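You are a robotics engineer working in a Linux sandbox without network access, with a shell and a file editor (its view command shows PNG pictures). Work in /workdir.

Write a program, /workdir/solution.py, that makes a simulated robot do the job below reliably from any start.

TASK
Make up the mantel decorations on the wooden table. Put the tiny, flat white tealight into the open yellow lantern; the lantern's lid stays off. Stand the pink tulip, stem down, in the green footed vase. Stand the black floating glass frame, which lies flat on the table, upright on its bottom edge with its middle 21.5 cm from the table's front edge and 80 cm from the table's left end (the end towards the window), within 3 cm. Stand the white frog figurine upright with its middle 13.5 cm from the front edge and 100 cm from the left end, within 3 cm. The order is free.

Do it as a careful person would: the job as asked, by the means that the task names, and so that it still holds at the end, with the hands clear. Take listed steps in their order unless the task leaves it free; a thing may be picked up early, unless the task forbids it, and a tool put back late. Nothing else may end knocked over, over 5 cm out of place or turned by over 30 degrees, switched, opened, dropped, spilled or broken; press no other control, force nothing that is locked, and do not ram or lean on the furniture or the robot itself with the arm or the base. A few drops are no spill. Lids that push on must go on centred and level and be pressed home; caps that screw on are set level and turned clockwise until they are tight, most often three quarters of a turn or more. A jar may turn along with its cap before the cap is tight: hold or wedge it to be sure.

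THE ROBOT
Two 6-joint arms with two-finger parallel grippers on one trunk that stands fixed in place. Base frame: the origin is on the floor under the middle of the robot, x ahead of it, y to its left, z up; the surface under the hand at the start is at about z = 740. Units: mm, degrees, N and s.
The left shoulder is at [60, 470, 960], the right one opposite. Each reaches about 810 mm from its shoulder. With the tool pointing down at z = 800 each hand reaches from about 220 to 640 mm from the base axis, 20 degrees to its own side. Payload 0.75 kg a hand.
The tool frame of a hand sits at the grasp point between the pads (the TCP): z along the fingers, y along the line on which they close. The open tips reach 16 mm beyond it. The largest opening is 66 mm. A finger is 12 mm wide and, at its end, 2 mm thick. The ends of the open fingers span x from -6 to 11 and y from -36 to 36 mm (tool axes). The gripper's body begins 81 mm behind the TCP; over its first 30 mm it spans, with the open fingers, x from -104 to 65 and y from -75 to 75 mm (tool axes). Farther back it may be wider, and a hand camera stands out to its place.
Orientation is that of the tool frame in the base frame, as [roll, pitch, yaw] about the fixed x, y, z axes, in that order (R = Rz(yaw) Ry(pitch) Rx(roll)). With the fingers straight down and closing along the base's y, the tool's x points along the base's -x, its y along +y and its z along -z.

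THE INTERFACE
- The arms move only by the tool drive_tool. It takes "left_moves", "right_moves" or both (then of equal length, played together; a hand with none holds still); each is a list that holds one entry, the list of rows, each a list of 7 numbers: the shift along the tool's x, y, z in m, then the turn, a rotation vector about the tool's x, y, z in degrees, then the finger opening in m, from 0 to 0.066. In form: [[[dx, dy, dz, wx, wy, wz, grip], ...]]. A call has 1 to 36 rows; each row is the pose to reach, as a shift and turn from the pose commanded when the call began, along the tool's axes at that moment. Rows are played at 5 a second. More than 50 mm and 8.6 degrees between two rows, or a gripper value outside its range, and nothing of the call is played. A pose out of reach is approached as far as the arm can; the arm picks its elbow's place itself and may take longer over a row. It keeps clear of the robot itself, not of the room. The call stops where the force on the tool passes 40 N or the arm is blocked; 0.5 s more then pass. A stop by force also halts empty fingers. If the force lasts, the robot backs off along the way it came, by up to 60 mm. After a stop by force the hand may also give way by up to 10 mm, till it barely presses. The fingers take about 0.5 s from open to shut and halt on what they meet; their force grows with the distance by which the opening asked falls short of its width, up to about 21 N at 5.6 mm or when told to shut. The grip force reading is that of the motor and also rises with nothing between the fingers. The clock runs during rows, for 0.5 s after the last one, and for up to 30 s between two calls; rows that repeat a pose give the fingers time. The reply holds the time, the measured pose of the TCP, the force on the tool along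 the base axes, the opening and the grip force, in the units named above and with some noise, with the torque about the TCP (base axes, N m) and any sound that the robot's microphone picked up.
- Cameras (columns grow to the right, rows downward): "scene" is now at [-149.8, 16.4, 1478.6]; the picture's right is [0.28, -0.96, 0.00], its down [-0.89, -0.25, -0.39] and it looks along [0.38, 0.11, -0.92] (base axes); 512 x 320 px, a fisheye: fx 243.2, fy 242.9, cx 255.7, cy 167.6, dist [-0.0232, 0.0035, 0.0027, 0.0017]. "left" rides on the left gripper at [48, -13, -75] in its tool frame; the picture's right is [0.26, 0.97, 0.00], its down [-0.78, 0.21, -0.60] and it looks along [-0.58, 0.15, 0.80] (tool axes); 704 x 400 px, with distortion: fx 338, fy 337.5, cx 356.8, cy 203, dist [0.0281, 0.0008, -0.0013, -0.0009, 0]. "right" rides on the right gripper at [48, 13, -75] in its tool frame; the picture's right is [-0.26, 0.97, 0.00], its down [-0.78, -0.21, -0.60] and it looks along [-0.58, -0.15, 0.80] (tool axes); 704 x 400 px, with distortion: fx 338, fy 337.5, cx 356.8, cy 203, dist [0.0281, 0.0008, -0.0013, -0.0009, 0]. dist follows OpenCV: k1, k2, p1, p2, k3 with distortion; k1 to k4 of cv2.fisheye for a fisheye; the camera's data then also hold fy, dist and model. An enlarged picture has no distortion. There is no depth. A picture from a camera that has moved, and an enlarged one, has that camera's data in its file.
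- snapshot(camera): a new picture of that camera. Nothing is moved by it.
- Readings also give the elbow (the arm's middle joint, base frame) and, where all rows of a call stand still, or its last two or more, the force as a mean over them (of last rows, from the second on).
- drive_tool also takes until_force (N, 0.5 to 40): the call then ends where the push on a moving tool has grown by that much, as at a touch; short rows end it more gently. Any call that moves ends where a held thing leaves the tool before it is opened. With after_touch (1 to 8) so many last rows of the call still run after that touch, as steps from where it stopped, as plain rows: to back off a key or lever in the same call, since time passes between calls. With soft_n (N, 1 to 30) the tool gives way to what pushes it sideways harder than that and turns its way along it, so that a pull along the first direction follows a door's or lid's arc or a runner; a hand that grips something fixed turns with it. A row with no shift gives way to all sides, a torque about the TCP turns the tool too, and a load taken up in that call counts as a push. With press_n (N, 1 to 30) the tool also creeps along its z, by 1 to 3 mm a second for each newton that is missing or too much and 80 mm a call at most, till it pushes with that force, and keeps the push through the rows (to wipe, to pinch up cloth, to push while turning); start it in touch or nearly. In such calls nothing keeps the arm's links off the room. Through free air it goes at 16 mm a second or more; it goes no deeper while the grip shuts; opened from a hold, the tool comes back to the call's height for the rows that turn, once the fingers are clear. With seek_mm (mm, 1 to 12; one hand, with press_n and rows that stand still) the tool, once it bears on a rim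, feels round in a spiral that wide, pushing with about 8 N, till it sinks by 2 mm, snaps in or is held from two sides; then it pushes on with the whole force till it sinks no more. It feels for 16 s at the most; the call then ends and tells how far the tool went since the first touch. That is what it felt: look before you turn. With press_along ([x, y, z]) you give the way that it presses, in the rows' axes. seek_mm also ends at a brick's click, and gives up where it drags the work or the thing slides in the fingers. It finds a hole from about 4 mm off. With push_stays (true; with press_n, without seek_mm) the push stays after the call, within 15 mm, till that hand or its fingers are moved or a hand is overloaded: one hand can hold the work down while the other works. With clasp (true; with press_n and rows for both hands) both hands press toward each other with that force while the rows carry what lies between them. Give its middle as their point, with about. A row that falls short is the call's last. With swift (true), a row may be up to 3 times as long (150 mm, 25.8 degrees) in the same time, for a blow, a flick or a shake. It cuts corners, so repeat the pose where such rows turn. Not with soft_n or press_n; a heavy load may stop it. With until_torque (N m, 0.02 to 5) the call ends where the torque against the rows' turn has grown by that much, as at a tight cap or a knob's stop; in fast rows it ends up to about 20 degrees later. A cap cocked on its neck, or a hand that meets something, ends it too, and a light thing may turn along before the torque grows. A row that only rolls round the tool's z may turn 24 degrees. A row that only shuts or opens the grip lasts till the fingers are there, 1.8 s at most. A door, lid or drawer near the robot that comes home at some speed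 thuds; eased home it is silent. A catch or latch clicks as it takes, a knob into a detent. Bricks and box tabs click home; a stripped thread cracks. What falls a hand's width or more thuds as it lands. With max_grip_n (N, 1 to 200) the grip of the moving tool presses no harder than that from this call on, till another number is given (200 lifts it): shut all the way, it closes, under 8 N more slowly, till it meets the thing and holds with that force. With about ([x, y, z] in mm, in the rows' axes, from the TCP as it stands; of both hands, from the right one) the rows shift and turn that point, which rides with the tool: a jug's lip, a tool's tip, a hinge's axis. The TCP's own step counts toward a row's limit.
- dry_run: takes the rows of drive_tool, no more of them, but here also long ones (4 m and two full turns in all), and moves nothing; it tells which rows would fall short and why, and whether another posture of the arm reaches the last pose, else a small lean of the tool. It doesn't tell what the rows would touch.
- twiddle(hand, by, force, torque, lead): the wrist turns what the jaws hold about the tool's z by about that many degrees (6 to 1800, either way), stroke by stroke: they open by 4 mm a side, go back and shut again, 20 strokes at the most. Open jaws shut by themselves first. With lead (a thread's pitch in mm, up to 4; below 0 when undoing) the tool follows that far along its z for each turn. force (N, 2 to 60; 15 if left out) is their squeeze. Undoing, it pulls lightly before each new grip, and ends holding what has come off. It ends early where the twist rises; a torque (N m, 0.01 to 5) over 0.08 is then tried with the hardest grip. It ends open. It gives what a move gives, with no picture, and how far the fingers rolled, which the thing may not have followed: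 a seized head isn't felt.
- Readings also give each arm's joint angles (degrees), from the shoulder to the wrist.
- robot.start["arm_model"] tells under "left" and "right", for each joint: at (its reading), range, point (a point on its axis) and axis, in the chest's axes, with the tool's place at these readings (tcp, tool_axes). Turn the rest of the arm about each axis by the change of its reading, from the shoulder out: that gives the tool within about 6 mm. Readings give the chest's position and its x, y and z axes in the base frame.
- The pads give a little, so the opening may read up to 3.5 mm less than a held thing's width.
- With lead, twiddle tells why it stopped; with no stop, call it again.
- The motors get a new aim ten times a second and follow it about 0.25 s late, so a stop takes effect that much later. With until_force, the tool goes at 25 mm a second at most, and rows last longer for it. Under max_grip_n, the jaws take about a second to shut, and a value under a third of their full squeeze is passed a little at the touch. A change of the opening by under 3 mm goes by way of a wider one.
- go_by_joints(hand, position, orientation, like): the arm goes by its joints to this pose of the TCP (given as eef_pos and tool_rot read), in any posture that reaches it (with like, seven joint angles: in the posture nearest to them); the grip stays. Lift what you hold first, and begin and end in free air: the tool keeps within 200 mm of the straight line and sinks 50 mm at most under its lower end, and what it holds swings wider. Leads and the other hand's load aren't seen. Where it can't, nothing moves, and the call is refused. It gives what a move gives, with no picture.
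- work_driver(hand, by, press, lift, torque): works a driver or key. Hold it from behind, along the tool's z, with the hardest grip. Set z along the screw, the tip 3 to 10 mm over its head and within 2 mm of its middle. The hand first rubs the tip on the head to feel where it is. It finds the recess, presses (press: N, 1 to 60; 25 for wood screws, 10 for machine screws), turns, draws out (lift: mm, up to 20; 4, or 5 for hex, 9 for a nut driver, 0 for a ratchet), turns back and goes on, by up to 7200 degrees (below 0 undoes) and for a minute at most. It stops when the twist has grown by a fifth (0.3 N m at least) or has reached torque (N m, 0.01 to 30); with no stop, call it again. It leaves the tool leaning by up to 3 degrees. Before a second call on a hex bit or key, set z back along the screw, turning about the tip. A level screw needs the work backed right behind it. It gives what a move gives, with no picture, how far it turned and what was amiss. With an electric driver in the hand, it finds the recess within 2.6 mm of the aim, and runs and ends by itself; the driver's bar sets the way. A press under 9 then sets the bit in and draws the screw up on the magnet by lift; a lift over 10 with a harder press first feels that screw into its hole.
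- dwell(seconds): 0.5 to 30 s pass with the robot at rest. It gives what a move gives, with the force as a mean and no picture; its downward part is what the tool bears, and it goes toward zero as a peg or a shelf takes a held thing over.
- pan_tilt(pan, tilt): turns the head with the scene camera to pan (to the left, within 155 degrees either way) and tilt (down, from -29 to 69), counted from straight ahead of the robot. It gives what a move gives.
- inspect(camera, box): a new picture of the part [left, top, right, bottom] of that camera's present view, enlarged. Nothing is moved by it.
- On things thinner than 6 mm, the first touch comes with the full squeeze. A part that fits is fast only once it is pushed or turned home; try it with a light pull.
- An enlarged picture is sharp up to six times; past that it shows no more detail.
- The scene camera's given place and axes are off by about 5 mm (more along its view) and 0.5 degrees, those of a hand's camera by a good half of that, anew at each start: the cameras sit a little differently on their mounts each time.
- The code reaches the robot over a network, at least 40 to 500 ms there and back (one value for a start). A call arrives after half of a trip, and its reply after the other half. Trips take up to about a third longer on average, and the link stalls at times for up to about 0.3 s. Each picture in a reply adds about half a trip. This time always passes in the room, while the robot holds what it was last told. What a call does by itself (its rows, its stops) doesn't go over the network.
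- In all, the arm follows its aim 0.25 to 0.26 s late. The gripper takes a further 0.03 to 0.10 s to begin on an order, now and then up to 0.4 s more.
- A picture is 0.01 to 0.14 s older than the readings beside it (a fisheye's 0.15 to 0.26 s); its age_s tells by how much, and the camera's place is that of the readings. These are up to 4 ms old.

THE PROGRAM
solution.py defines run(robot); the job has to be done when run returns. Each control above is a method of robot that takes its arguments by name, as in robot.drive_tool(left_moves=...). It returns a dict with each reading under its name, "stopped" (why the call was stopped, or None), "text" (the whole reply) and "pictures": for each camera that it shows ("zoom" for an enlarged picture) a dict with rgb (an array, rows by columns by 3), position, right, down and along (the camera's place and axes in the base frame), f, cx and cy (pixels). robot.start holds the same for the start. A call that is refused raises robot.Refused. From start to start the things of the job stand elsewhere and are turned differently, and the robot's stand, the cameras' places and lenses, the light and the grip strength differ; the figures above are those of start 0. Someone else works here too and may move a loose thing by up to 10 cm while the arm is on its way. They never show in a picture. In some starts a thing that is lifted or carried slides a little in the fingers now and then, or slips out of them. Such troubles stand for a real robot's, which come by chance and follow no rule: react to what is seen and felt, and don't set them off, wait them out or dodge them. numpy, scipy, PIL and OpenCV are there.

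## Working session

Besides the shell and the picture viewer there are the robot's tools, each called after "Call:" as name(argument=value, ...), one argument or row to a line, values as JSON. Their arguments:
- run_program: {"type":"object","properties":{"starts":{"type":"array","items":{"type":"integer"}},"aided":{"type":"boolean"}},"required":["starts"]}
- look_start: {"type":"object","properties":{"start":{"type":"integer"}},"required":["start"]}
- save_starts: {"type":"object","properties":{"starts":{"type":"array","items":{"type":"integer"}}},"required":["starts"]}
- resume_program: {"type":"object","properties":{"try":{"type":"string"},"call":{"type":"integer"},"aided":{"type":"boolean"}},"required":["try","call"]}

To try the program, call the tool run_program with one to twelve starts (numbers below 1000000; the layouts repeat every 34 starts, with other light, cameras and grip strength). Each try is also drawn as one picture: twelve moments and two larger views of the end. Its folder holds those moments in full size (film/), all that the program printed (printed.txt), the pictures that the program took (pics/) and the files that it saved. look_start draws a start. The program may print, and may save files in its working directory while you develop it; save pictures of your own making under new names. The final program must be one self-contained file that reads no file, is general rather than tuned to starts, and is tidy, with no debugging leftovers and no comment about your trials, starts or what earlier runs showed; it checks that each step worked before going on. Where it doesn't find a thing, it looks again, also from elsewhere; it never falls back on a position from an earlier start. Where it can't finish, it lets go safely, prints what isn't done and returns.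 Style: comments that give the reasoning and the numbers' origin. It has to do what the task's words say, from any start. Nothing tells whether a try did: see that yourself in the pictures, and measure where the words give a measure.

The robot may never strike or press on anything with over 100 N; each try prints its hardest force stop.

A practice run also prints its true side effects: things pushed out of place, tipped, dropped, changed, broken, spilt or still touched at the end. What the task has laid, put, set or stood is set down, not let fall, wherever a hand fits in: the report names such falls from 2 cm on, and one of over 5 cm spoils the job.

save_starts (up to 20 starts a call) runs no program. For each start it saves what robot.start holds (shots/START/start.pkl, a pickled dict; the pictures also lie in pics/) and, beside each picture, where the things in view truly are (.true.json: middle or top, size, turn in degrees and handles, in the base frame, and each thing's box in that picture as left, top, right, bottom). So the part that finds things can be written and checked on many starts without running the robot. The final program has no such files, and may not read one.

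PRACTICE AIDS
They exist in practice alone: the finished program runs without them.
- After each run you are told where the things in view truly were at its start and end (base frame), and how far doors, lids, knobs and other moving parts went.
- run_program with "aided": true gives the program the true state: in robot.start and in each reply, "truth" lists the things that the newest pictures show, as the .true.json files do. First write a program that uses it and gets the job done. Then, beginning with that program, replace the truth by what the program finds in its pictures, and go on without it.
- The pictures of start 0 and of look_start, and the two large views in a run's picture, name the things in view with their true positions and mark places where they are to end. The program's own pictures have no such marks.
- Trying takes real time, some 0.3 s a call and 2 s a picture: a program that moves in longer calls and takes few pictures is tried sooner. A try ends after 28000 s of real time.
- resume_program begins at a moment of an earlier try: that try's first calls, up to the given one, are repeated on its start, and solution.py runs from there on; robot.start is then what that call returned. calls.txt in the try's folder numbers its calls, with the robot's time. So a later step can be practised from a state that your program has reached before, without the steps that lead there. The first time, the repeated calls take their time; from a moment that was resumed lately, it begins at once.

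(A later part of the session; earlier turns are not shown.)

```bash
cd /workdir && cat src/f_job.py dev/wrap.py dev/off.py dev/ed.py dev/plan_all.py
```

```text
# --------------------------------------------------------------------- job

def get_ready(robot):
    """Park the arms, then calibrate them and the cameras on the table's grain."""
    arms = {side: Arm(robot, side) for side in MIRROR}
    for arm in arms.values():
        arm.anchor()
        arm.follow(joint_line(arm.q, PARK))
    eyes = Eyes(robot, arms)
    eyes.survey()
    for side, arm in arms.items():
        matched = 0
        for tcp, lean, spin in SIGHTS[side]:
            arm.follow(joint_line(arm.q, inverse(side, np.array(tcp, float), turn(lean) @ rot_z(spin) @ DOWN, arm.q)))
            matched += eyes.sight(arm, eyes.hand(arm))
        arm.follow(joint_line(arm.q, PARK))
        if matched < 3:   # fewer do not tell six zero errors from the camera's mounting
            raise Trouble(f"the {side} hand camera could not be calibrated")
    if eyes.calibrate() > 3:
        raise Trouble("the cameras do not agree about the table")
    return eyes


class Hold:
    """A thing in a hand."""

    def __init__(self, scene, arm, thing, opening):
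        self.scene, self.arm, self.thing, self.opening = scene, arm, thing, opening
        self.width, self.source = arm.width, thing.pose
        self.grasp = thing.pose.inverse() @ arm.pose
        thing.resting, arm.trail = False, [arm.q]

    def mover(self, spared=()):
        return Mover(self.scene, self.arm.side, self.width + 6, spared, self.thing, self.grasp)

    @property
    def lost(self):
        return self.arm.width < self.width / 2 - 1

    def follow(self):
        """Check that the thing is still there, and bring its pose up to date."""
        if self.lost:
            raise Trouble(f"the {self.thing.name} has slipped out of the fingers")
        self.thing.pose = self.arm.pose @ self.grasp.inverse()


class Job:
    """The four steps, each with its check, and the moves they are made of."""

    def __init__(self, eyes):
        self.arms, self.scene = eyes.arms, Scene(eyes)
        self.hold = None
        self.worked = False   # whether a hand was at work in this round

    # Moving

    def leave(self, arm, mover):
        """Get out into open air."""
        if mover.gaps(arm.q)[1] < 30:
            arm.follow(mover.best_out(arm.q).path, 80)

    def go(self, arm, mover, goal):
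        """Through open air to some joint angles."""
        self.leave(arm, mover)
        arm.follow(mover.route(arm.q, goal), 120 if self.hold else 150)
        if np.abs(arm.q - goal).max() > 10:   # rows are tool poses: the wrist may have gone the other way round
            arm.anchor(goal)
        if np.abs(arm.q - goal).max() > 10:
            raise Trouble(f"the {arm.side} arm did not take the planned posture")

    def park(self, but=None):
        for arm in self.arms.values():
            if arm is not but and np.abs(arm.q - PARK).max() > 6:
                self.go(arm, Mover(self.scene, arm.side, arm.width), PARK)

    def come_in(self, arm, mover, way, target, halt, look):
        """Go along a way to its pose, with a look at its start and `halt` steps before its end.

        The way moves along with the target. Returns False where a look calls for a new plan:
        the target was moved, or something else has come too near.
        """
        planned, known, here = target.pose, set(self.scene.known()), len(way.path) - 1
        for stop in sorted({min(halt, here), 0} - {here} | {0}, reverse=True):
            if not look() or not known <= set(self.scene.known()):
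                return False
            change = target.pose @ planned.inverse()
            poses = [change @ Pose(*forward(arm.side, q)) for q in way.path[here::-1]]
            ahead = mover.trace(arm.q, poses)
            if ahead is None or ahead[1] < min(way.gap, 8) - 3 or norm(poses[0].position - arm.tcp) > 12:
                return False
            last = max(stop, 1)   # the last step may end in a touch, and is not learnt from
            arm.follow(mover.trace(arm.q, poses[:max(here - last, 0) + 1])[0], 70)
            arm.move(poses[max(here - last, 0)], 40, within=1.2)
            here = stop
        arm.move(poses[-1], 30, learn=False)
        return True

    # Finding

    def find(self, *things):
        """Make sure of some things' places: by a close look, a look over the table, then from above."""
        scene = self.scene
        if all(thing.pose is not None for thing in things):
            scene.look_round([thing.pose.position for thing in things])
            if all(thing.seen for thing in things):
                return
        self.park()
        scene.look_everywhere()
        for thing in things:
            spots = [scene.on_table(150, from_left) for from_left in range(250, 1500, 200)]
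            if thing.pose is not None:
                spots = [thing.pose.position] + sorted(spots, key=lambda spot: norm(spot - thing.pose.position))
            for spot in spots:
                look = None if thing.seen else self.look_down(spot)
                for other in scene.things if look else ():
                    if other is thing or other.pose is None:
                        scene.update(other, [look])
            if not thing.seen:
                raise Trouble(f"the {thing.name} is not to be seen")

    def look_down(self, point):
        """A hand camera's look from 15 cm above the lantern's height; None if no hand gets there."""
        for side in sorted(MIRROR, key=lambda side: norm(shoulder(side) - point)):
            way = overhead(self.scene, side, point, TABLE_Z + LANTERN.height + 150)
            if way is not None:
                arm = self.arms[side]
                self.park(but=arm)
                self.go(arm, Mover(self.scene, side, WIDE), way.path[-1])
                arm.set_grip(WIDE)
                return self.scene.by_hand(arm)
        return None

    # Taking and letting go

    def take(self, thing, planner, widths, *others):
        """Take a thing up, with a grip of a width within `widths`; `others` are needed for its plan."""
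        scene = self.scene
        for _ in range(5):
            self.find(thing, *others)
            pick = planner(scene)
            arm, mover = self.arms[pick.side], Mover(scene, pick.side, pick.opening, [thing])
            self.park(but=arm)
            self.go(arm, Mover(scene, pick.side, max(arm.width, pick.opening)), pick.way.path[-1])
            arm.set_grip(pick.opening)

            def look():
                scene.look_round(arm.tcp, arm)
                return thing.pose is not None

            if self.come_in(arm, mover, pick.way, thing, 3, look):
                break
        else:
            raise Trouble(f"the {thing.name} could not be approached")
        if not widths[0] <= arm.set_grip(0) <= widths[1]:
            width = arm.width
            self.open(arm, pick.opening)
            raise Trouble(f"the fingers closed to {width:.0f} mm: that is not the {thing.name}")
        self.hold = Hold(scene, arm, thing, pick.opening)
        return self.hold

    def open(self, arm, opening):
        """Ease the grip first, so that the thing settles between the fingers, then open."""
        if arm.grip == 0:
            arm.set_grip(arm.width + 5)
            arm.rest()
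        for _ in range(3):
            if arm.set_grip(max(opening, arm.grip)) > opening - 4:
                return
        raise Trouble(f"the {arm.side} fingers do not open")

    def release(self, opening, back, resting=True):
        """Let the held thing go and draw the fingers back along themselves."""
        hold, self.hold = self.hold, None
        hold.thing.pose, hold.thing.resting = hold.arm.pose @ hold.grasp.inverse(), resting
        if resting:
            hold.thing.pose = nearest_rest(hold.thing)
        pose = hold.arm.pose
        self.open(hold.arm, opening)
        hold.arm.move(backed_off(pose, back), 40, learn=False)

    def bring(self, vessel, planner, halt, look, spared=()):
        """Bring the held thing into a vessel, with new plans while the looks call for them."""
        hold = self.hold
        for _ in range(5):
            if vessel.pose is None:
                self.scene.look_everywhere()
            way = vessel.pose and planner(self.scene, hold.arm.side, hold.grasp)
            if way is None:
                break
            self.go(hold.arm, hold.mover(), way.path[-1])
            if self.come_in(hold.arm, hold.mover(spared), way, vessel, halt, look):
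                hold.follow()
                return way
        raise Trouble(f"the {hold.thing.name} could not be brought to the {vessel.name}")

    def recover(self):
        """After trouble: put back what is still held, the way it came, and get the hands clear."""
        hold = self.hold
        if hold is not None:
            hold.arm.rest()
            try:
                if not hold.lost:
                    hold.arm.follow(hold.arm.trail[::-1], 80, learn=False)
            finally:
                self.release(hold.opening, STEP)
        self.park()
        self.scene.look_everywhere()

    # The steps

    def put_tealight(self):
        scene = self.scene
        hold = self.take(scene.tealight, tealight_pick, (32, 42), scene.lantern)
        arm = hold.arm

        def look():
            hold.follow()
            scene.look_round(arm.tcp, arm, radius=150)
            return scene.lantern.pose is not None

        way = self.bring(scene.lantern, tealight_drop, 3, look)
        self.hold, scene.tealight.pose = None, scene.lantern.pose
        self.open(arm, hold.width + 5)
        arm.follow(way.path[1:], 70)

    def tealight_done(self):
        scene = self.scene
        if scene.tealight.resting and scene.tealight.pose is not None:
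            return False
        self.find(scene.lantern)
        look = self.look_down(scene.lantern.pose.position)
        done = look is not None and scene.tealight_in_lantern(look)
        scene.tealight.resting, scene.tealight.pose = not done, scene.lantern.pose if done else None
        return done

    def look_at_tulip(self):
        """Measure the held tulip and what is under it; False if it sits otherwise than was planned."""
        scene, hold = self.scene, self.hold
        hold.follow()
        before = scene.tulip.pose
        match = scene.fit_held_tulip(hold.arm, scene.look_round(before.apply([[0, 0, 0], STEM_END]), hold.arm, 120))
        if match.seen > 0.25 and match.purity < 0.5:
            raise Trouble("the tulip is not seen in the fingers")
        # The neck leaves 22 mm round the stem: a third of that may be used up.
        if match.good and norm((match.pose.apply(STEM_END) - before.apply(STEM_END))) > 7:
            scene.tulip.pose, hold.grasp = match.pose, match.pose.inverse() @ hold.arm.pose
            return False
        return True

    def move_tulip_aside(self):
        """Where the hand has no room at the bloom, take the stem and lay the tulip where it has."""
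        scene = self.scene
        hold = self.take(scene.tulip, stem_pick, (0, 8), scene.vase)
        hold.arm.move(hold.arm.pose.shifted(UP * 2 * STEP), 40)
        self.look_at_tulip()
        way = tulip_laying(scene, hold.arm.side, hold.grasp, tulip_berths(scene, hold.source))
        if way is None:
            raise Trouble("there is no room to lay the tulip down")
        self.go(hold.arm, hold.mover(), way.path[-1])
        hold.arm.follow(way.path[:0:-1], 70)
        hold.arm.move(way.pose, 30, learn=False)
        self.release(hold.opening, STEP)
        self.park()

    def put_tulip(self):
        scene = self.scene
        self.find(scene.tulip, scene.vase)
        try:
            cramped = tulip_pick(scene).way.gap < 7   # the hand and the vessels are each known to 3 mm
        except NoRoom:
            cramped = True
        if cramped:
            with suppress(NoRoom):
                self.move_tulip_aside()
        self.take(scene.tulip, tulip_pick, (10, 36), scene.vase)
        over_rim = int((VASE.height - VASE_FLOOR) / STEP) + 2
        self.bring(scene.vase, tulip_insertion, over_rim, self.look_at_tulip, [scene.vase])
        self.release(WIDE, 70, resting=False)

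    def tulip_done(self):
        scene = self.scene
        if scene.tulip.resting and scene.tulip.pose is not None:
            return False
        self.park()
        self.find(scene.vase)
        done = scene.tulip_in_vase()
        scene.tulip.resting, scene.tulip.pose = not done, scene.tulip.pose if done else None
        return done

    def set_at_place(self, hold, planner, back):
        """Carry the held thing low to its place and set it down; the soft arm gives about 1 N a mm."""
        arm = hold.arm
        carry = planner(self.scene, arm.side, hold.grasp, arm.q, hold.source)
        if carry is None:
            raise Trouble(f"the way for the {hold.thing.name} is blocked")
        arm.follow(carry.path, 60)
        hold.follow()
        arm.move((carry.goal @ hold.grasp).shifted(-2 * UP), 25, learn=False)
        self.release(hold.opening, back)

    def stands_at(self, thing, place, upright):
        """Within 18 mm: that leaves 12 of the task's 30 for the errors of the table's edges and the fit."""
        self.park()
        self.find(thing)
        return thing.pose.axes[2, upright] > 0.9 and norm((thing.pose.position - self.scene.on_table(*place))[:2]) < 18

    def put_frame(self):
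        self.set_at_place(self.take(self.scene.frame, frame_pick, (12, 23)), frame_carry, 50)

    def frame_done(self):
        return self.stands_at(self.scene.frame, FRAME_PLACE, 1)

    def put_frog(self):
        self.set_at_place(self.take(self.scene.frog, frog_pick, (28, 50)), frog_carry, 50)

    def frog_done(self):
        return self.stands_at(self.scene.frog, FROG_PLACE, 2)

    def work(self):
        """Go over the steps until one round finds them all done; return those that are not.

        The tealight comes before the tall tulip, and the frame lies on the frog's place.
        """
        steps = {"the tealight into the lantern": (self.tealight_done, self.put_tealight),
                 "the tulip into the vase": (self.tulip_done, self.put_tulip),
                 "the frame upright at its place": (self.frame_done, self.put_frame),
                 "the frog at its place": (self.frog_done, self.put_frog)}
        self.scene.look_everywhere()
        for tries in (3, 2, 1, 0):
            self.worked = False
            left = [name for name, step in steps.items() if not self.see_to(name, *step, tries)]
            if not self.worked:
                break
        self.park()
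        return left

    def see_to(self, name, done, do, tries):
        """Do a step until its check passes, that many times at the most."""
        for attempt in range(tries + 1):
            try:
                if done():
                    return True
                if attempt < tries:
                    self.worked = True
                    do()
            except Trouble as trouble:
                print(f"Putting {name}: {trouble}.")
                self.worked = True
                self.recover()
        return False


def run(robot):
    try:
        left = Job(get_ready(robot)).work()
    except (Trouble, robot.Refused) as trouble:
        print(f"The job is not finished: {trouble}.")
        return
    print("Not done: putting " + "; ".join(left) + "." if left else "All four decorations are in place.")


# ===== development wrapper
import time as _time, pickle as _pk, traceback as _tb
np.set_printoptions(linewidth=200,suppress=True,precision=1)
_S={'truth':{}, 't':0, 'n':0, 'calls':0, 'ind':0}
_LOG=open('log.txt','w')
_NAMES={'tealight':'tealight','lantern':'ceramic lantern','vase':'footed vase','tulip':'silk tulip','frame':'floating frame','frog':'frog figurine'}
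class _Proxy:
    def __init__(s,r): s._r=r
    def __getattr__(s,k):
        v=getattr(s._r,k)
        if k in('start','Refused'): return v
        def f(**kw):
            o=v(**kw); _S['t']=o.get('time',_S['t']); _S['calls']+=1
            if o.get('stopped'): _log('STOPPED',k,o['stopped'])
            for line in o.get('text','').split('\n'):
                if any(w in line.lower() for w in('sound','thud','heard','click')): _log('SOUND',line[:150])
            for t in o.get('truth') or []:
                if t['name']=='floating frame' and t['centre'][0]>575 and t['centre'][2]==854 and t['yaw']==78: continue
                old=_S['truth'].get(t['name']); _S['truth'][t['name']]=t
                if old and t['name'] in _NAMES.values() and 'centre' in t and (norm(np.subtract(old['centre'],t['centre']))>2.5 or abs(old['tilt']-t['tilt'])>2) and not (_S.get('job') and _S['job'].hold and _NAMES[_S['job'].hold.thing.name]==t['name']):
                    _log('   truth',t['name'],old['centre'],'->',t['centre'],'yaw',t['yaw'],'tilt',t['tilt'])
            return o
        return f
def _log(*a): print('%5.0f #%d'%(_S['t'],_S['calls']),' '*_S['ind'],*a,flush=True,file=_LOG)
def _mid(th):
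    if th.name=='tulip': return th.pose.apply([-105,-1,0])
    return th.pose.position
def _err(th):
    t=_S['truth'].get(_NAMES.get(th.name))
    if th.pose is None: return 'NONE'
    return _mid(th)[:2]-t['centre'][:2] if t else _mid(th)[:2]
def _patch():
    def trace(cls,name,fmt=lambda r:r,args=lambda *a:''):
        f=getattr(cls,name) if isinstance(cls,type) else globals()[name]
        def g(*a,**k):
            t0=_time.time(); _S['ind']+=1
            try: r=f(*a,**k)
            except Trouble as e: _S['ind']-=1; _log(name,'TROUBLE',e); raise
            _S['ind']-=1; _log(name,args(*a),'->',fmt(r),'(%.0fs)'%(_time.time()-t0)); return r
        if isinstance(cls,type): setattr(cls,name,g)
        else: globals()[name]=g
    way=lambda w: w and 'gap %.0f tilt %.0f n%d q%s'%(w.gap,angle_between(w.pose.axes[:,2],-UP),len(w.path),np.round(w.path[0]).astype(int).tolist())
    for n in('tealight_done','tulip_done','frame_done','frog_done','put_tealight','put_tulip','put_frame','put_frog','recover','move_tulip_aside','look_at_tulip'): trace(Job,n)
    trace(Job,'come_in',args=lambda s,a,m,w,t,*r:f'{t.name} {way(w)} miss {a.tcp-w.pose.position} F {a.force}')
    trace(Job,'take',lambda h:f'{h.arm.side} w {h.width:.1f} grasp {h.grasp.position}')
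    trace(Job,'release'); trace(Job,'look_down',lambda r:r is not None)
    trace(Scene,'fit_held_tulip',lambda m:'seen %.2f pur %.2f spill %.2f'%m[2:]+f' mid {m.pose.apply([-105,-1,0])} tilt {angle_between(m.pose.axes[:,0],UP):.0f}',lambda s,a,l:f'was {_mid(s.tulip)} true {[_S["truth"].get("silk tulip",{}).get(k) for k in ("centre","tilt")]}')
    up=Scene.update; pend=[]
    def update(s,th,looks):
        before=th.pose; up(s,th,looks); e=_err(th)
        moved=0 if before is None or th.pose is None else norm(th.pose.position-before.position)
        if th.name!='lid' and (isinstance(e,str) or (_S['truth'] and norm(e-_S.setdefault('e'+th.name,e))>3.5) or moved>4 or before is None) or th.name=='lid' and moved>6: _log('   upd',th.name,'seen' if th.seen else 'hidden','err' if _S['truth'] else 'at',e,'moved %.0f'%moved,'' if th.pose is None else 'yaw %.0f'%heading(th.pose.axes[:,0]))
    Scene.update=update
    lk=Scene._look
    def look(s,cam,view,parts):
        _S['n']+=1
        d=dict(view.__dict__); d['rgb']=cv2.imencode('.png',view.rgb)[1]
        _pk.dump(dict(cam=cam,view=d,parts=parts,wood=s.wood.get(cam),truth=dict(_S['truth']),things={t.name:(t.pose and tuple(t.pose),t.resting) for t in s.things},table=tuple(s.table) if hasattr(s,'table') else None,arms={k:(a.q,a.width) for k,a in s.arms.items()}),open('look_%04d.pkl'%_S['calls'],'wb'))
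        return lk(s,cam,view,parts)
    Scene._look=look
    fo=Arm.follow
    def follow(a,path,*r,**k):
        fo(a,path,*r,**k); e=a.q-path[-1]
        if abs(e).max()>2.5 or norm(a.force)>26: _log('   follow miss',a.side,e,'F',a.force,'q',np.round(a.q))
        h=_S.get('job') and _S['job'].hold
        if h and h.arm is a:
            t=_S['truth'].get(_NAMES[h.thing.name])
            if t:
                l=a.pose.local(t['centre']); o=_S.get('held')
                if o is None or o[0] is not h or norm(l-o[1])>3: _log('   held',h.thing.name,'in tool',l,'tilt',t['tilt'],'w',a.width,'z',round(a.tcp[2])); _S['held']=(h,l)
    Arm.follow=follow
    ca=Eyes.calibrate
    def cal(s):
        r=ca(s); _log('calib rms %.2f n%d'%(r,len(s.sightings)),s.error,[(a.zero,a.mount[:3]) for a in s.arms.values()]); return r
    Eyes.calibrate=cal
    ji=Job.__init__
    def jinit(s,e): ji(s,e); _S['job']=s
    Job.__init__=jinit
    si=Scene.__init__
    def init(s,e):
        si(s,e); t=_S['truth'].get('framing table'); _log('table',s.table.position[:2],'%.2f'%heading(s.table.axes[:,0]),'true',t and np.array(t['top'][:2])+[-320,900])
    Scene.__init__=init
_run=run
def run(robot):
    _patch(); t0=_time.time()
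    try: _run(_Proxy(robot))
    except Exception: print(_tb.format_exc())
    _log('real %.0f'%(_time.time()-t0)); _LOG.close()
import sys,pickle,glob,os
exec(open('/workdir/src/a_core.py').read())
for f in sorted(glob.glob('/workdir/src/[b-y]_*.py')): exec(compile(open(f).read(),f,'exec'))
np.set_printoptions(linewidth=200,suppress=True,precision=1)
def mk(d):
    v=View.__new__(View); v.__dict__.update(d); return v
def mont(ims,cols):
    h=max(i.shape[0] for i in ims); w=max(i.shape[1] for i in ims)
    rows=(len(ims)+cols-1)//cols
    M=np.zeros((rows*h,cols*w,3),np.uint8)
    for i,im in enumerate(ims): M[i//cols*h:i//cols*h+im.shape[0],i%cols*w:i%cols*w+im.shape[1]]=im
    return M
def save(name,im): cv2.imwrite('/workdir/pics/'+name+'.png',np.ascontiguousarray(im[:,:,::-1]))
def plane(v,O,A,B,ra,rb,s=2.5,grid=20,gamma=1.0):
    a=np.arange(ra[0],ra[1],1/s); b=np.arange(rb[0],rb[1],1/s)
    P=O+a[None,:,None]*A+b[:,None,None]*B
    im=sample(v.rgb,v.pixels(P.reshape(-1,3)).reshape(len(b),len(a),2))
    im=((im/255.)**gamma*255).astype(np.uint8); o=im.copy()
    for x in range(int(np.ceil(ra[0]/grid))*grid,ra[1],grid):
        c=int((x-ra[0])*s); cv2.line(o,(c,0),(c,len(b)),(255,0,0) if x==0 else (0,255,255),1)
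    for x in range(int(np.ceil(rb[0]/grid))*grid,rb[1],grid):
        c=int((x-rb[0])*s); cv2.line(o,(0,c),(len(a),c),(255,0,0) if x==0 else (0,255,255),1)
    im=cv2.addWeighted(im,0.65,o,0.35,0)
    for x in range(int(np.ceil(ra[0]/grid))*grid,ra[1],grid): cv2.putText(im,str(x),(int((x-ra[0])*s)+1,10),0,0.35,(255,255,0))
    for x in range(int(np.ceil(rb[0]/grid))*grid,rb[1],grid): cv2.putText(im,str(x),(0,int((x-rb[0])*s)-1),0,0.35,(255,255,0))
    return im
def load_look(run,n):
    d=pickle.load(open(f'/workdir/runs/{run}/look_{n:04d}.pkl','rb'))
    v=dict(d['view']); v['rgb']=cv2.imdecode(v['rgb'],1); d['view']=mk(v)
    d['look']=Look(d['view'],d['wood'],d['parts']); return d
def scene_from(d):
    S=Scene.__new__(Scene)
    S.things=[Thing("lantern", LANTERN), Thing("lid", LID), Thing("vase", VASE), Thing("frame", FRAME),Thing("frog", FROG), Thing("tulip", TULIP), Thing("tealight", TEALIGHT)]
    S.lantern,S.lid,S.vase,S.frame,S.frog,S.tulip,S.tealight=S.things
    for t in S.things:
        p,t.resting=d['things'][t.name]; t.pose=p and Pose(*p)
    S.table=d['table'] and Pose(*d['table']); return S
def outline(im,view,parts,col=(255,0,255)):
    m=cover(view,parts,0).astype(np.uint8); cs,_=cv2.findContours(m,cv2.RETR_LIST,cv2.CHAIN_APPROX_NONE); cv2.drawContours(im,cs,-1,col,1); return im
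def drawn(d,S=None):
    S=S or scene_from(d); im=d['view'].rgb.copy()
    for t in S.known(): outline(im,d['view'],t.parts())
    return outline(im,d['view'],d['parts'],(0,255,255))
def sub(path, old, new, count=1):
    path='/workdir/src/'+path if not path.startswith('/') else path
    s=open(path).read()
    assert s.count(old)>=1, (path, old)
    open(path,'w').write(s.replace(old,new,count))
def between(path, start, end, new):
    path='/workdir/src/'+path if not path.startswith('/') else path
    s=open(path).read(); a=s.index(start); b=s.index(end,a) if end else len(s)
    open(path,'w').write(s[:a]+new+s[b:])
A,B,C,D,E,F='a_core.py','b_shapes.py','c_seeing.py','d_room.py','e_plans.py','f_job.py'
exec(open('/workdir/dev/off.py').read())
import json,time
class FakeEyes:
    class whole: position=np.array([-133,0,1492.])
def scene_of(s):
    th={}
    for c in ['scene','left','right']:
        for t in json.load(open(f'/workdir/shots/{s}/pics/000_{c}.true.json'))['things']: th.setdefault(t['name'],t)
    t=th['framing table']; t=np.array(t.get('top',t.get('centre')),float)
    S=Scene.__new__(Scene); S.eyes=FakeEyes
    S.things=[Thing("lantern", LANTERN), Thing("lid", LID), Thing("vase", VASE), Thing("frame", FRAME),Thing("frog", FROG), Thing("tulip", TULIP), Thing("tealight", TEALIGHT)]
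    S.lantern,lid,S.vase,S.frame,S.frog,S.tulip,S.tealight=S.things
    S.table=Pose(t+[-320,900,0])
    P=lambda n:Pose(at_height(th[n]['centre'],740))
    S.lantern.pose=P('ceramic lantern');S.vase.pose=P('footed vase');S.tealight.pose=P('tealight');S.frog.pose=P('frog figurine')
    lid.pose=Pose(t+[-175,755,0]); S.frame.pose=Pose(t+[-171,-30,0])@FRAME.FLAT
    S.tulip.pose=Pose(t+[-159+105,411,0])@TULIP.rests[0]
    return S
def desc(w): 
    z=w.pose.axes[:,2]
    return f"gap {w.gap:.0f} m {w.merit:.0f} tilt {angle_between(z,-UP):.0f} hd {heading(z):.0f} xh {heading(w.pose.axes[:,0]):.0f} z {w.pose.position[2]:.0f} n{len(w.path)} q {np.round(w.path[0]).astype(int).tolist()}"
def plan(s):
    S=scene_of(s); print('START',s)
    for name,th,pk in (('teal',S.tealight,tealight_pick),('tulip',S.tulip,tulip_pick),('frame',S.frame,frame_pick),('frog',S.frog,frog_pick)):
        t=time.time()
        if os.environ.get('ONLY') and name not in os.environ['ONLY']:
            if name=='teal': th.pose=S.lantern.pose
            continue
        try:
            try: p=pk(S)
            except NoRoom:
                if name!='tulip': raise
                p=stem_pick(S); w=tulip_laying(S,p.side,p.grasp,tulip_berths(S,th.pose))
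                print(f'  STEM {time.time()-t:.1f}s',p.side,p.grasp.position,desc(p.way)); th.pose=w.pose@p.grasp.inverse(); print('    lay',th.pose.position,round(heading(th.pose.axes[:,0])),desc(w))
                c=Mover(S,p.side,10,(),th,p.grasp); o=c.best_out(p.way.path[0]); print('    out gap %.0f'%o.gap,len(c.route(o.path[-1],w.path[-1])))
                p=pk(S)
            t1=time.time()-t
            print(f'  {name} {p.side} {t1:.1f}s',desc(p.way))
            r=Mover(S,p.side,p.opening).route(PARK,p.way.path[-1])
            if name in('teal','tulip'):
                w=(tealight_drop if name=='teal' else tulip_insertion)(S,p.side,p.grasp)
                c=Mover(S,p.side,36,(),th,p.grasp); o=c.best_out(p.way.path[0])
                r2=c.route(o.path[-1],w.path[-1])
                print('       put',desc(w),'| lift gap %.0f n%d'%(o.gap,len(o.path)),'routes',len(r),len(r2))
                th.resting=False; th.pose=w.pose@p.grasp.inverse() if name=='tulip' else S.lantern.pose
            else:
                c=(frame_carry if name=='frame' else frog_carry)(S,p.side,p.grasp,p.way.path[0],th.pose)
                P=np.array(c.path); th.pose=c.goal
                print('       carry m %.0f'%c.merit,'yaw',round(heading(c.goal.axes[:,0])),'zmax %.0f'%max(forward(p.side,q)[0][2] for q in P),'q',np.round(P[-1]).astype(int).tolist(),'min|q5| %.0f'%abs(P[:,4]).min(),'route',len(r))
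        except Trouble as e: print('  ',name,'TROUBLE',e)
if __name__=='__main__':
    for s in map(int,sys.argv[1:]): plan(s)
```

```bash
cd /workdir && ls runs | tail -12; ls runs/016_start103 | head -40; cat runs/016_start103/log.txt | cut -c1-220 | head -120
```

```text
013_start0
013_start3
014_start3
015_start3
016_start102
016_start103
016_start104
016_start105
016_start112
016_start121
016_start128
016_start134
calls.txt
film
film.png
log.txt
look_0051.pkl
look_0061.pkl
look_0062.pkl
look_0065.pkl
look_0066.pkl
look_0070.pkl
look_0071.pkl
look_0077.pkl
look_0078.pkl
look_0088.pkl
look_0091.pkl
look_0092.pkl
look_0093.pkl
look_0096.pkl
look_0097.pkl
look_0101.pkl
look_0102.pkl
look_0111.pkl
look_0112.pkl
look_0114.pkl
look_0115.pkl
look_0117.pkl
look_0118.pkl
look_0128.pkl
look_0129.pkl
look_0130.pkl
look_0131.pkl
look_0134.pkl
look_0135.pkl
look_0139.pkl
look_0140.pkl
look_0155.pkl
look_0156.pkl
look_0157.pkl
look_0160.pkl
look_0161.pkl
  156 #51  calib rms 0.29 n14 [ 1.8 -2.8  6.2 -0.1 -0.2  0.6] [(array([-1. , -0.2,  0.3,  2.4, -0.4, -2. ]), array([ 2.2, -0.7, -0.7])), (array([ 1.1, -0.2,  0.5, -2.6, -2.1, -3.3]), array([-3.7,  0.1,  0.9]))]
  156 #51  table [203.2 798.6] -0.10 true [205. 800.]
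  156 #61     upd lantern seen err [-1.2 -0.4] moved 0 yaw 0
  156 #61     upd vase seen err [-1.4 -0.5] moved 0 yaw 0
  156 #61     upd frame seen err [ 2.8 -0.2] moved 0 yaw -90
  156 #61     upd frog seen err [6.7 0.2] moved 0 yaw 1
  156 #61     upd tulip seen err [5.1 0.6] moved 0 yaw 1
  156 #61     upd tealight seen err [1.1 1.1] moved 0 yaw 0
  156 #61  tealight_done  -> False (0s)
  196 #71        upd vase seen err [2.3 1. ] moved 2 yaw 0
  202 #73    come_in tealight gap 16 tilt 20 n12 q[42, 20, 135, -30, 38, -37] miss [ 1.2 -0.1 -0.1] F [ 4.4 -5.   6.4] -> True (18s)
  204 #74   take  -> left w 36.2 grasp [-0.8 -3.8 19.3] (39s)
  208 #75      held tealight in tool [-0.3 -0.8 11.9] tilt 0 w 36.2 z 934
  222 #83   come_in lantern gap 18 tilt 20 n4 q[44, 28, 70, 0, 102, -1] miss [ 2.  -1.3  0.9] F [ 17.1 -17.9   3. ] -> True (15s)
  223 #84   SOUND heard: thud
  223 #84      truth tealight [364.0, 181.0, 958.0] -> [364.0, 180.0, 753.0] yaw -36.0 tilt 0
  228 #87  put_tealight  -> None (72s)
  231 #89       follow miss left [-0.3  0.2 -0.5  0.   0.5 -0.1] F [-19.6  17.5 -11.6] q [ 41.  30.  52.   3. 112.  12.]
  232 #91   look_down  -> True (5s)
  232 #91  tealight_done  -> True (7s)
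  232 #91  tulip_done  -> False (0s)
  232 #92      upd vase seen err [1.1 3.3] moved 3 yaw 0
  252 #97        upd tulip seen err [ 3.6 -0.1] moved 4 yaw 1
  260 #102        upd lantern seen err [1.2 2.2] moved 1 yaw 0
  268 #106    come_in tulip gap 13 tilt 20 n12 q[25, 30, 114, -27, 20, -130] miss [-3.4 -1.7 -0.5] F [-10.6   4.6   7.3] -> True (23s)
  271 #107       truth silk tulip [366.0, 309.0, 751.0] -> [367.0, 312.0, 755.0] yaw -91.0 tilt 89
  271 #107   take  -> left w 14.4 grasp [-5.8 -0.   4.9] (46s)
  275 #108      held tulip in tool [-95.8  -2.5 -31. ] tilt 89 w 14.4 z 935
  292 #110      held tulip in tool [-95.8   1.4 -32.8] tilt 3 w 14.5 z 1188
  292 #112     fit_held_tulip was [ 303.8  460.7 1088.9] true [[299.0, 466.0, 1087.0], 3] -> seen 0.82 pur 0.77 spill 0.02 mid [ 302.9  469.9 1087.8] tilt 4 (1s)
  292 #112    look_at_tulip  -> False (6s)
  292 #112   come_in vase gap 18 tilt 107 n13 q[-47, 17, 149, 77, 111, 15] miss [  0.1   1.4 190.9] F [-0.6 -0.6  3.7] -> False (6s)
  295 #115     fit_held_tulip was [ 304.   458.2 1089.1] true [[300.0, 455.0, 1089.0], 3] -> seen 0.83 pur 0.78 spill 0.02 mid [ 304.6  458.9 1089.3] tilt 1 (1s)
  295 #115    look_at_tulip  -> True (5s)
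  299 #118     fit_held_tulip was [ 304.1  459.7 1073.8] true [[300.0, 456.0, 1073.0], 3] -> seen 0.83 pur 0.78 spill 0.02 mid [ 305.7  460.9 1073.5] tilt 1 (1s)
  299 #118    look_at_tulip  -> True (6s)
  308 #121   come_in vase gap 8 tilt 110 n13 q[-45, 19, 149, 79, 113, 15] miss [2.2 2.8 0.5] F [-6.5 -7.  10.4] -> True (25s)
  313 #124       truth silk tulip [303.0, 457.0, 899.0] -> [310.0, 464.0, 898.0] yaw -153.0 tilt 8
  316 #125       truth silk tulip [310.0, 464.0, 898.0] -> [301.0, 476.0, 896.0] yaw -162.0 tilt 14
  316 #125   release  -> None (10s)
  316 #125  put_tulip  -> None (123s)
  325 #127      truth silk tulip [301.0, 476.0, 896.0] -> [299.0, 472.0, 892.0] yaw -163.0 tilt 20
  325 #128      upd vase seen err [1. 2.] moved 1 yaw 0
  325 #129  tulip_done  -> True (12s)
  325 #130  frame_done  -> False (2s)
  350 #145    come_in frame gap 18 tilt 0 n5 q[40, 48, 70, 0, 62, -50] miss [-0.5 -0.8 -0.9] F [-2. -2.  5.] -> True (17s)
  352 #146   take  -> right w 16.2 grasp [  1.6 104.6  17.6] (28s)
  365 #148      held frame in tool [ -0.1 107.2  13.6] tilt 2 w 16.3 z 961
  373 #153   release  -> None (8s)
  373 #153  put_frame  -> None (60s)
  380 #155  frame_done  -> True (7s)
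  380 #156  frog_done  -> False (2s)
  387 #158       truth frog figurine [352.0, -452.0, 790.0] -> [348.0, -506.0, 791.0] yaw -105.0 tilt 11
  388 #159       truth frog figurine [348.0, -506.0, 791.0] -> [391.0, -562.0, 772.0] yaw -111.0 tilt 90
  388 #161        upd frog seen err [16. 17.] moved 105 yaw 83
  388 #161    come_in frog gap 18 tilt 0 n6 q[6, 11, 129, 0, 40, -85] miss [-0.1  0.5 79.8] F [-0.8 -1.4  4.8] -> False (5s)
  388 #162       upd frog seen err [16.3 17.4] moved 0 yaw 83
  388 #162   take TROUBLE no hand has room to take the frog to its place
  388 #162  put_frog TROUBLE no hand has room to take the frog to its place
  418 #173      upd frog seen err [134.  872.6] moved 863 yaw -53
  418 #173  recover  -> None (42s)
  418 #174      upd frog seen err [142.  878.2] moved 10 yaw -56
  418 #174  frog_done  -> False (6s)
  418 #175       upd frog seen err [138.7 876.2] moved 4 yaw -54
  418 #175   take TROUBLE no hand has room to take the frog to its place
  418 #175  put_frog TROUBLE no hand has room to take the frog to its place
  418 #185      upd frog seen err [137.7 875.4] moved 1 yaw -54
  418 #185  recover  -> None (23s)
  418 #186      upd frog seen err [139.8 876.6] moved 2 yaw -56
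  418 #186  frog_done  -> False (6s)
  418 #187       upd frog seen err [140.1 877. ] moved 0 yaw -54
  418 #187   take TROUBLE no hand has room to take the frog to its place
  418 #187  put_frog TROUBLE no hand has room to take the frog to its place
  418 #197      upd frog seen err [135.5 872.9] moved 6 yaw -51
  418 #197  recover  -> None (23s)
  418 #198      upd frog seen err [138.9 876.2] moved 5 yaw -54
  418 #198  frog_done  -> False (6s)
  418 #199      upd lantern seen err [1.7 1.9] moved 1 yaw 0
  418 #199      upd frog seen err [139.5 876.1] moved 1 yaw -54
  467 #202   look_down  -> True (7s)
  467 #202  tealight_done  -> True (10s)
  472 #205  tulip_done  -> True (8s)
  472 #206  frame_done  -> True (2s)
  472 #207      upd frog seen err [139.6 876.9] moved 1 yaw -55
  472 #207  frog_done  -> False (3s)
  472 #208       upd frog seen err [138.4 875.9] moved 2 yaw -55
  472 #208   take TROUBLE no hand has room to take the frog to its place
  472 #208  put_frog TROUBLE no hand has room to take the frog to its place
  472 #218      upd frog seen err [136.6 874.2] moved 2 yaw -52
  472 #218  recover  -> None (23s)
  472 #219      upd frog seen err [139.1 876.4] moved 3 yaw -55
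  472 #219  frog_done  -> False (7s)
  472 #220       upd frog seen err [139.6 876.4] moved 0 yaw -54
  472 #220   take TROUBLE no hand has room to take the frog to its place
  472 #220  put_frog TROUBLE no hand has room to take the frog to its place
  472 #230      upd frog seen err [139.5 875.6] moved 1 yaw -52
  472 #230  recover  -> None (24s)
  472 #231      upd frog seen err [139.4 876.7] moved 1 yaw -54
  472 #231  frog_done  -> False (6s)
  472 #232      upd frog seen err [139.3 876.5] moved 0 yaw -54
  512 #233       follow miss left [ 0.1  0.7 -1.1  0.3  0.2 -0.1] F [-18.7  18.5 -11.4] q [ 41.  31.  51.   3. 112.  12.]
  514 #235   look_down  -> True (8s)
  514 #235  tealight_done  -> True (12s)
  519 #238  tulip_done  -> True (9s)
  519 #239  frame_done  -> True (2s)
  519 #240      upd frog seen err [139.7 876.4] moved 0 yaw -54
  519 #240  frog_done  -> False (3s)
  519 #241       upd frog seen err [139.7 876.4] moved 0 yaw -54
  519 #241   take TROUBLE no hand has room to take the frog to its place
  519 #241  put_frog TROUBLE no hand has room to take the frog to its place
  519 #251      upd frog seen err [136.5 873.7] moved 4 yaw -51
  519 #251  recover  -> None (23s)
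  519 #252      upd frog seen err [140.1 877. ] moved 5 yaw -54
  519 #252  frog_done  -> False (6s)
  519 #253      upd frog seen err [143.  878.2] moved 3 yaw -54
  543 #254       follow miss left [-0.1 -0.1  0.5  0.3 -0.4  0.1] F [-18.2  16.9  -8.6] q [ 41.  30.  53.   3. 112.  12.]
  545 #256   look_down  -> True (7s)
  545 #256  tealight_done  -> True (11s)
  550 #259  tulip_done  -> True (8s)
  550 #260  frame_done  -> True (2s)
```

```bash
cd /workdir && cat runs/016_start128/log.txt | cut -c1-200 | head -150; cat runs/016_start128/printed.txt
```

```text
  162 #51  calib rms 0.30 n14 [ 5.1 -0.9 -5.  -0.4  0.  -0.3] [(array([-0.1, -0.2,  0.1,  2. , -2.5,  2.9]), array([-2.1,  1.1,  2.6])), (array([-0.2,  0.1,  0.2, -0.8,  0.5, -5.2]), array([-0.2, -2. 
  162 #51  table [313.5 643.5] -0.50 true [305. 650.]
  162 #61     upd lantern seen err [ 0.4 -5.8] moved 0 yaw 0
  162 #61     upd vase seen err [ 5.1 -6.8] moved 0 yaw 0
  162 #61     upd frame seen err [ 0.5 -5.3] moved 0 yaw -91
  162 #61     upd frog seen err [ 1.6 -5.3] moved 0 yaw 0
  162 #61     upd tulip seen err [11.4 -5.9] moved 0 yaw 0
  162 #61     upd tealight seen err [ 5.5 -4.7] moved 0 yaw 0
  162 #61  tealight_done  -> False (0s)
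  197 #66        upd lantern seen err [ 4.6 -3.3] moved 3 yaw 0
  205 #71        upd lantern seen err [ 5.6 -3.9] moved 1 yaw 0
  205 #71        upd tulip seen err [17.3 -6.3] moved 7 yaw 0
  214 #76    come_in tealight gap 18 tilt 20 n8 q[52, 39, 96, 6, 26, -14] miss [0.9 0.3 1.4] F [-8.9 11.6  6. ] -> True (25s)
  216 #77   take  -> left w 36.5 grasp [-2.7  3.2 20.8] (49s)
  219 #78      held tealight in tool [ 6.5 -2.3 11.2] tilt 0 w 36.5 z 858
  225 #79      held tealight in tool [ 9.   0.7 10.4] tilt 0 w 36.5 z 1030
  225 #81       upd lantern seen err [ 5.2 -6.3] moved 2 yaw 0
  225 #81       upd tulip seen err [12.2 -6.2] moved 5 yaw 0
  229 #83       follow miss left [-0.1  0.2  0.  -0.   0.1 -0.2] F [-22.2  20.3 -12.4] q [44. 43. 35.  1. 82. -1.]
  232 #85       follow miss left [-0.1 -0.1 -0.7 -0.   0.6  0. ] F [ 25.6 -26.1   9.5] q [44. 42. 35.  1. 82. -1.]
  232 #87       upd lantern seen err [ 5.6 -6.1] moved 0 yaw 0
  237 #89       follow miss left [-0.1  0.3 -0.8 -0.   0.5 -0.2] F [-24.5  21.5  -8.2] q [44. 45. 36.  1. 79. -2.]
  238 #90       follow miss left [ 0.1 -0.3  0.4 -0.  -0.4 -0. ] F [ 22.6 -21.6   4.7] q [44. 45. 37.  1. 78. -1.]
  242 #92   come_in lantern gap 18 tilt 20 n5 q[44, 46, 38, 1, 76, -2] miss [ 0.3 -2.1 -1.3] F [-1.2  1.6  4.7] -> True (28s)
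  243 #93   SOUND heard: thud
  243 #93      truth tealight [509.0, 40.0, 956.0] -> [509.0, 40.0, 753.0] yaw -158.0 tilt 0
  248 #96  put_tealight  -> None (93s)
  248 #97   look_down  -> False (0s)
  248 #97  tealight_done  -> False (2s)
  255 #108       upd tealight seen err [204.8 -73.5] moved 0 yaw 0
  255 #108   take TROUBLE no hand has room to take the tealight to its place
  255 #108  put_tealight TROUBLE no hand has room to take the tealight to its place
  255 #118      upd tealight seen err [204.8 -73.5] moved 0 yaw 0
  255 #118  recover  -> None (27s)
  255 #118  tealight_done  -> False (0s)
  255 #119       upd tealight seen err [205.9 -72.9] moved 1 yaw 0
  255 #119   take TROUBLE no hand has room to take the tealight to its place
  255 #119  put_tealight TROUBLE no hand has room to take the tealight to its place
  255 #129      upd tealight seen err [205.8 -73.5] moved 1 yaw 0
  255 #129  recover  -> None (24s)
  255 #129  tealight_done  -> False (0s)
  255 #129  tulip_done  -> False (0s)
  255 #130      upd lantern seen err [ 3.9 -6.1] moved 3 yaw 0
  255 #130      upd tealight seen err [201.9 -72.8] moved 4 yaw 0
  255 #131        upd lantern seen err [ 3.9 -6.1] moved 0 yaw 0
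  255 #131        upd tealight seen err [201.9 -72.8] moved 0 yaw 0
  300 #135         upd lantern seen err [ 4.4 -4. ] moved 2 yaw 0
  312 #141     come_in tulip gap 18 tilt 0 n11 q[42, 42, 87, 0, 51, 43] miss [1.7 0.9 0.1] F [-12.5   9.6   5.1] -> True (17s)
  314 #142        truth silk tulip [466.0, 159.0, 751.0] -> [465.0, 162.0, 751.0] yaw -83.0 tilt 87
  314 #142    take  -> left w 1.1 grasp [-168.5   -8.5    9.9] (29s)
  316 #143       held tulip in tool [-49.7  15.8   4.6] tilt 86 w 1.4 z 790
  316 #145     fit_held_tulip was [480.1 154.1 783.1] true [[466.0, 161.0, 786.0], 86] -> seen 0.13 pur 0.61 spill 0.06 mid [513.  162.6 734.4] tilt 90 (1s)
  316 #145    look_at_tulip  -> True (6s)
  332 #147       held tulip in tool [-51.2   5.4   7.3] tilt 88 w 1.3 z 867
  338 #150        truth silk tulip [386.0, 260.0, 751.0] -> [387.0, 259.0, 767.0] yaw -114.0 tilt 94
  341 #152        truth silk tulip [387.0, 259.0, 768.0] -> [368.0, 258.0, 750.0] yaw -176.0 tilt 87
  342 #153    release  -> None (7s)
  350 #155   move_tulip_aside  -> None (77s)
  350 #156       upd tulip seen err [ 4.5 -6. ] moved 14 yaw -88
  359 #160        upd lantern seen err [ 4.7 -3.9] moved 3 yaw 0
  359 #160        upd tulip seen err [ 4.  -5.8] moved 0 yaw -88
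  363 #163        upd tulip seen err [ 3.8 -6.5] moved 1 yaw -88
  368 #165    come_in tulip gap 18 tilt 0 n6 q[46, 38, 95, 0, 48, -43] miss [-0.7 -0.3  0. ] F [ 3.2 -3.7  5.2] -> True (15s)
  370 #166       truth silk tulip [368.0, 258.0, 750.0] -> [369.0, 258.0, 755.0] yaw -179.0 tilt 90
  370 #166   take  -> left w 14.1 grasp [-1.   1.2  4.3] (25s)
  372 #167      held tulip in tool [111.4  -5.3   4.1] tilt 90 w 13.5 z 809
  381 #168      held tulip in tool [109.4   2.9  -4.2] tilt 2 w 12.4 z 1191
  381 #170     fit_held_tulip was [ 531.   309.9 1086.9] true [[519.0, 320.0, 1081.0], 2] -> seen 0.65 pur 0.94 spill 0.13 mid [ 542.6  323.2 1084.7] tilt 9 (1s)
  381 #170    look_at_tulip  -> False (5s)
  381 #170   come_in vase gap 18 tilt 87 n13 q[18, 9, 132, -3, -48, 2] miss [ -0.3   0.7 188.9] F [-0.1  0.5  6.2] -> False (5s)
  388 #173     fit_held_tulip was [ 533.   308.1 1089.9] true [[509.0, 307.0, 1091.0], 10] -> seen 0.75 pur 0.84 spill 0.07 mid [ 532.7  308.8 1089.3] tilt 1 (1s)
  388 #173    look_at_tulip  -> True (5s)
  392 #176     fit_held_tulip was [ 532.6  308.  1074.6] true [[508.0, 307.0, 1075.0], 10] -> seen 0.74 pur 0.84 spill 0.06 mid [ 531.7  308.6 1074.1] tilt 1 (1s)
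  392 #176    look_at_tulip  -> True (5s)
  400 #177       held tulip in tool [108.1  -3.6 -22.5] tilt 19 w 12.4 z 1024
  404 #180       truth footed vase [526.0, 311.0, 829.0] -> [529.0, 312.0, 830.0] yaw 98.0 tilt 3
  404 #180   come_in vase gap 18 tilt 81 n13 q[12, 7, 128, -30, -40, 28] miss [ 0.7 -0.2  2.8] F [ 1.4 -0.9  9.2] -> True (28s)
  406 #181       truth silk tulip [488.0, 312.0, 907.0] -> [438.0, 305.0, 966.0] yaw -88.0 tilt 128
  406 #181       truth footed vase [529.0, 312.0, 830.0] -> [524.0, 311.0, 828.0] yaw 98.0 tilt 0
  407 #182       truth silk tulip [438.0, 305.0, 966.0] -> [439.0, 306.0, 969.0] yaw -88.0 tilt 129
  412 #184   release  -> None (8s)
  412 #184  put_tulip  -> None (170s)
  418 #187  tulip_done  -> True (10s)
  418 #188  frame_done  -> False (2s)
  449 #204    come_in frame gap 18 tilt 0 n5 q[20, 49, 68, 0, 63, -69] miss [-0.6  0.1 -0.5] F [-0.5  0.   5.2] -> True (19s)
  451 #205   take  -> right w 16.5 grasp [ -0.4 105.7  19. ] (38s)
  468 #207      held frame in tool [ -4.7 103.5  18.6] tilt 2 w 16.4 z 959
  476 #212       truth floating frame [520.0, -153.0, 854.0] -> [517.0, -153.0, 854.0] yaw 90.0 tilt 0
  476 #212   release  -> None (7s)
  476 #212  put_frame  -> None (70s)
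  483 #214      upd tealight seen err [203.5 -72.3] moved 2 yaw 0
  483 #214  frame_done  -> True (7s)
  483 #215  frog_done  -> False (2s)
  490 #217       truth frog figurine [408.0, -439.0, 790.0] -> [474.0, -473.0, 790.0] yaw -102.0 tilt 26
  492 #218       truth frog figurine [474.0, -473.0, 790.0] -> [530.0, -493.0, 772.0] yaw -90.0 tilt 90
  492 #220        upd frog seen err [0.  6.6] moved 129 yaw 75
  492 #220    come_in frog gap 18 tilt 0 n6 q[7, 18, 117, 0, 45, -83] miss [-1.5  1.9 78.6] F [ 0.4 -1.3  5.7] -> False (6s)
  492 #221       upd frog seen err [13.9  4.1] moved 14 yaw 73
  503 #225        upd frog hidden err [13.9  4.1] moved 0 yaw 73
  512 #230        upd frog hidden err [13.9  4.1] moved 0 yaw 73
  521 #234    come_in frog gap 18 tilt 15 n7 q[1, 27, 102, -8, 37, 23] miss [0.6 0.3 1.2] F [-12.2   1.4   3.8] -> True (23s)
  528 #238   take TROUBLE the fingers closed to 0 mm: that is not the frog
  528 #238  put_frog TROUBLE the fingers closed to 0 mm: that is not the frog
  535 #250      upd frog hidden err [13.9  4.1] moved 0 yaw 73
  535 #250      upd tealight seen err [205.4 -72.6] moved 2 yaw 0
  535 #250  recover  -> None (29s)
  535 #251      upd frog hidden err [13.9  4.1] moved 0 yaw 73
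  535 #261      upd frog hidden err [13.9  4.1] moved 0 yaw 73
  535 #261      upd tealight seen err [205.1 -72.5] moved 0 yaw 0
  568 #264   look_down  -> True (9s)
  568 #264      upd frog seen err [-10.9  11.2] moved 26 yaw 73
  568 #264  frog_done  -> False (43s)
  568 #265       upd frog hidden err [-10.9  11.2] moved 0 yaw 73
  575 #276       upd frog hidden err [-10.9  11.2] moved 0 yaw 73
  575 #276       upd tealight seen err [205.1 -72.5] moved 0 yaw 0
  592 #279    look_down  -> True (11s)
  592 #279       upd frog hidden err [-10.9  11.2] moved 0 yaw 73
  599 #282    look_down  -> True (7s)
  599 #282       upd frog seen err [-13.3  -9.2] moved 21 yaw 2
  607 #286        upd frog hidden err [-13.3  -9.2] moved 0 yaw 2
  613 #289        upd frog hidden err [-13.3  -9.2] moved 0 yaw 2
  621 #292    come_in frog gap 18 tilt 0 n8 q[-2, 33, 90, 0, 57, -94] miss [-0.5 -1.  -0.1] F [2.9 0.  5.3] -> True (22s)
  628 #296       truth frog figurine [530.0, -493.0, 772.0] -> [526.0, -493.0, 773.0] yaw -90.0 tilt 88
  628 #296   take TROUBLE the fingers closed to 0 mm: that is not the frog
  628 #296  put_frog TROUBLE the fingers closed to 0 mm: that is not the frog
  636 #308      upd frog hidden err [-9.3 -9.2] moved 0 yaw 2
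  636 #308      upd tealight seen err [205.1 -72.5] moved 0 yaw 0
  636 #308  recover  -> None (33s)
  636 #309      upd frog hidden err [-9.3 -9.2] moved 0 yaw 2
  636 #319      upd frog hidden err [-9.3 -9.2] moved 0 yaw 2
  636 #319      upd tealight seen err [205.1 -72.5] moved 0 yaw 0
  667 #322   look_down  -> True (11s)
  667 #322      upd frog hidden err [-9.3 -9.2] moved 0 yaw 2
  674 #325   look_down  -> True (7s)
  674 #325      upd frog seen err [-12.   -8.8] moved 3 yaw 4
  674 #325  frog_done  -> False (53s)
  674 #326       upd frog hidden err [-12.   -8.8] moved 0 yaw 4
  682 #337       upd frog hidden err [-12.   -8.8] moved 0 yaw 4
  682 #337       upd tealight seen err [205.1 -72.5] moved 0 yaw 0
  698 #338        follow miss right [ 0.3 -0.  -0.2  0.1 -0.6  0.1] F [-26.3  -0.8  -9.6] q [  1.  36.  45.  -8. 111. -31.]
  700 #340    look_down  -> True (11s)
  700 #340       upd frog seen err [-19.2   1. ] moved 12 yaw 5
  706 #344        upd frog hidden err [-19.2   1. ] moved 0 yaw 5
  711 #347        upd frog hidden err [-19.2   1. ] moved 0 yaw 5
  722 #352    come_in frog gap 18 tilt 0 n6 q[-1, 31, 93, 0, 55, -95] miss [ 1.3 -1.2  6.5] F [ 4.5 -0.9 18.1] -> True (23s)
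  724 #353       truth frog figurine [526.0, -493.0, 772.0] -> [562.0, -493.0, 775.0] yaw -94.0 tilt 85
  725 #354       truth frog figurine [562.0, -493.0, 775.0] -> [565.0, -492.0, 773.0] yaw -94.0 tilt 89
  728 #356       truth frog figurine [565.0, -492.0, 774.0] -> [587.0, -493.0, 773.0] yaw -95.0 tilt 100
  728 #356   take TROUBLE the fingers closed to 0 mm: that is not the frog
  728 #356  put_frog TROUBLE the fingers closed to 0 mm: that is not the frog
Putting the tealight into the lantern: no hand has room to take the tealight to its place.
Putting the tealight into the lantern: no hand has room to take the tealight to its place.
Putting the frog at its place: the fingers closed to 0 mm: that is not the frog.
Putting the frog at its place: the fingers closed to 0 mm: that is not the frog.
Putting the frog at its place: the fingers closed to 0 mm: that is not the frog.
Putting the tealight into the lantern: no hand has room to take the tealight to its place.
Putting the tealight into the lantern: no hand has room to take the tealight to its place.
Putting the frog at its place: the fingers closed to 9 mm: that is not the frog.
Putting the frog at its place: no hand has room to take the frog to its place.
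Putting the tealight into the lantern: no hand has room to take the tealight to its place.
Putting the frog at its place: the fingers closed to 9 mm: that is not the frog.
Not done: putting the tealight into the lantern; the frog at its place.
```

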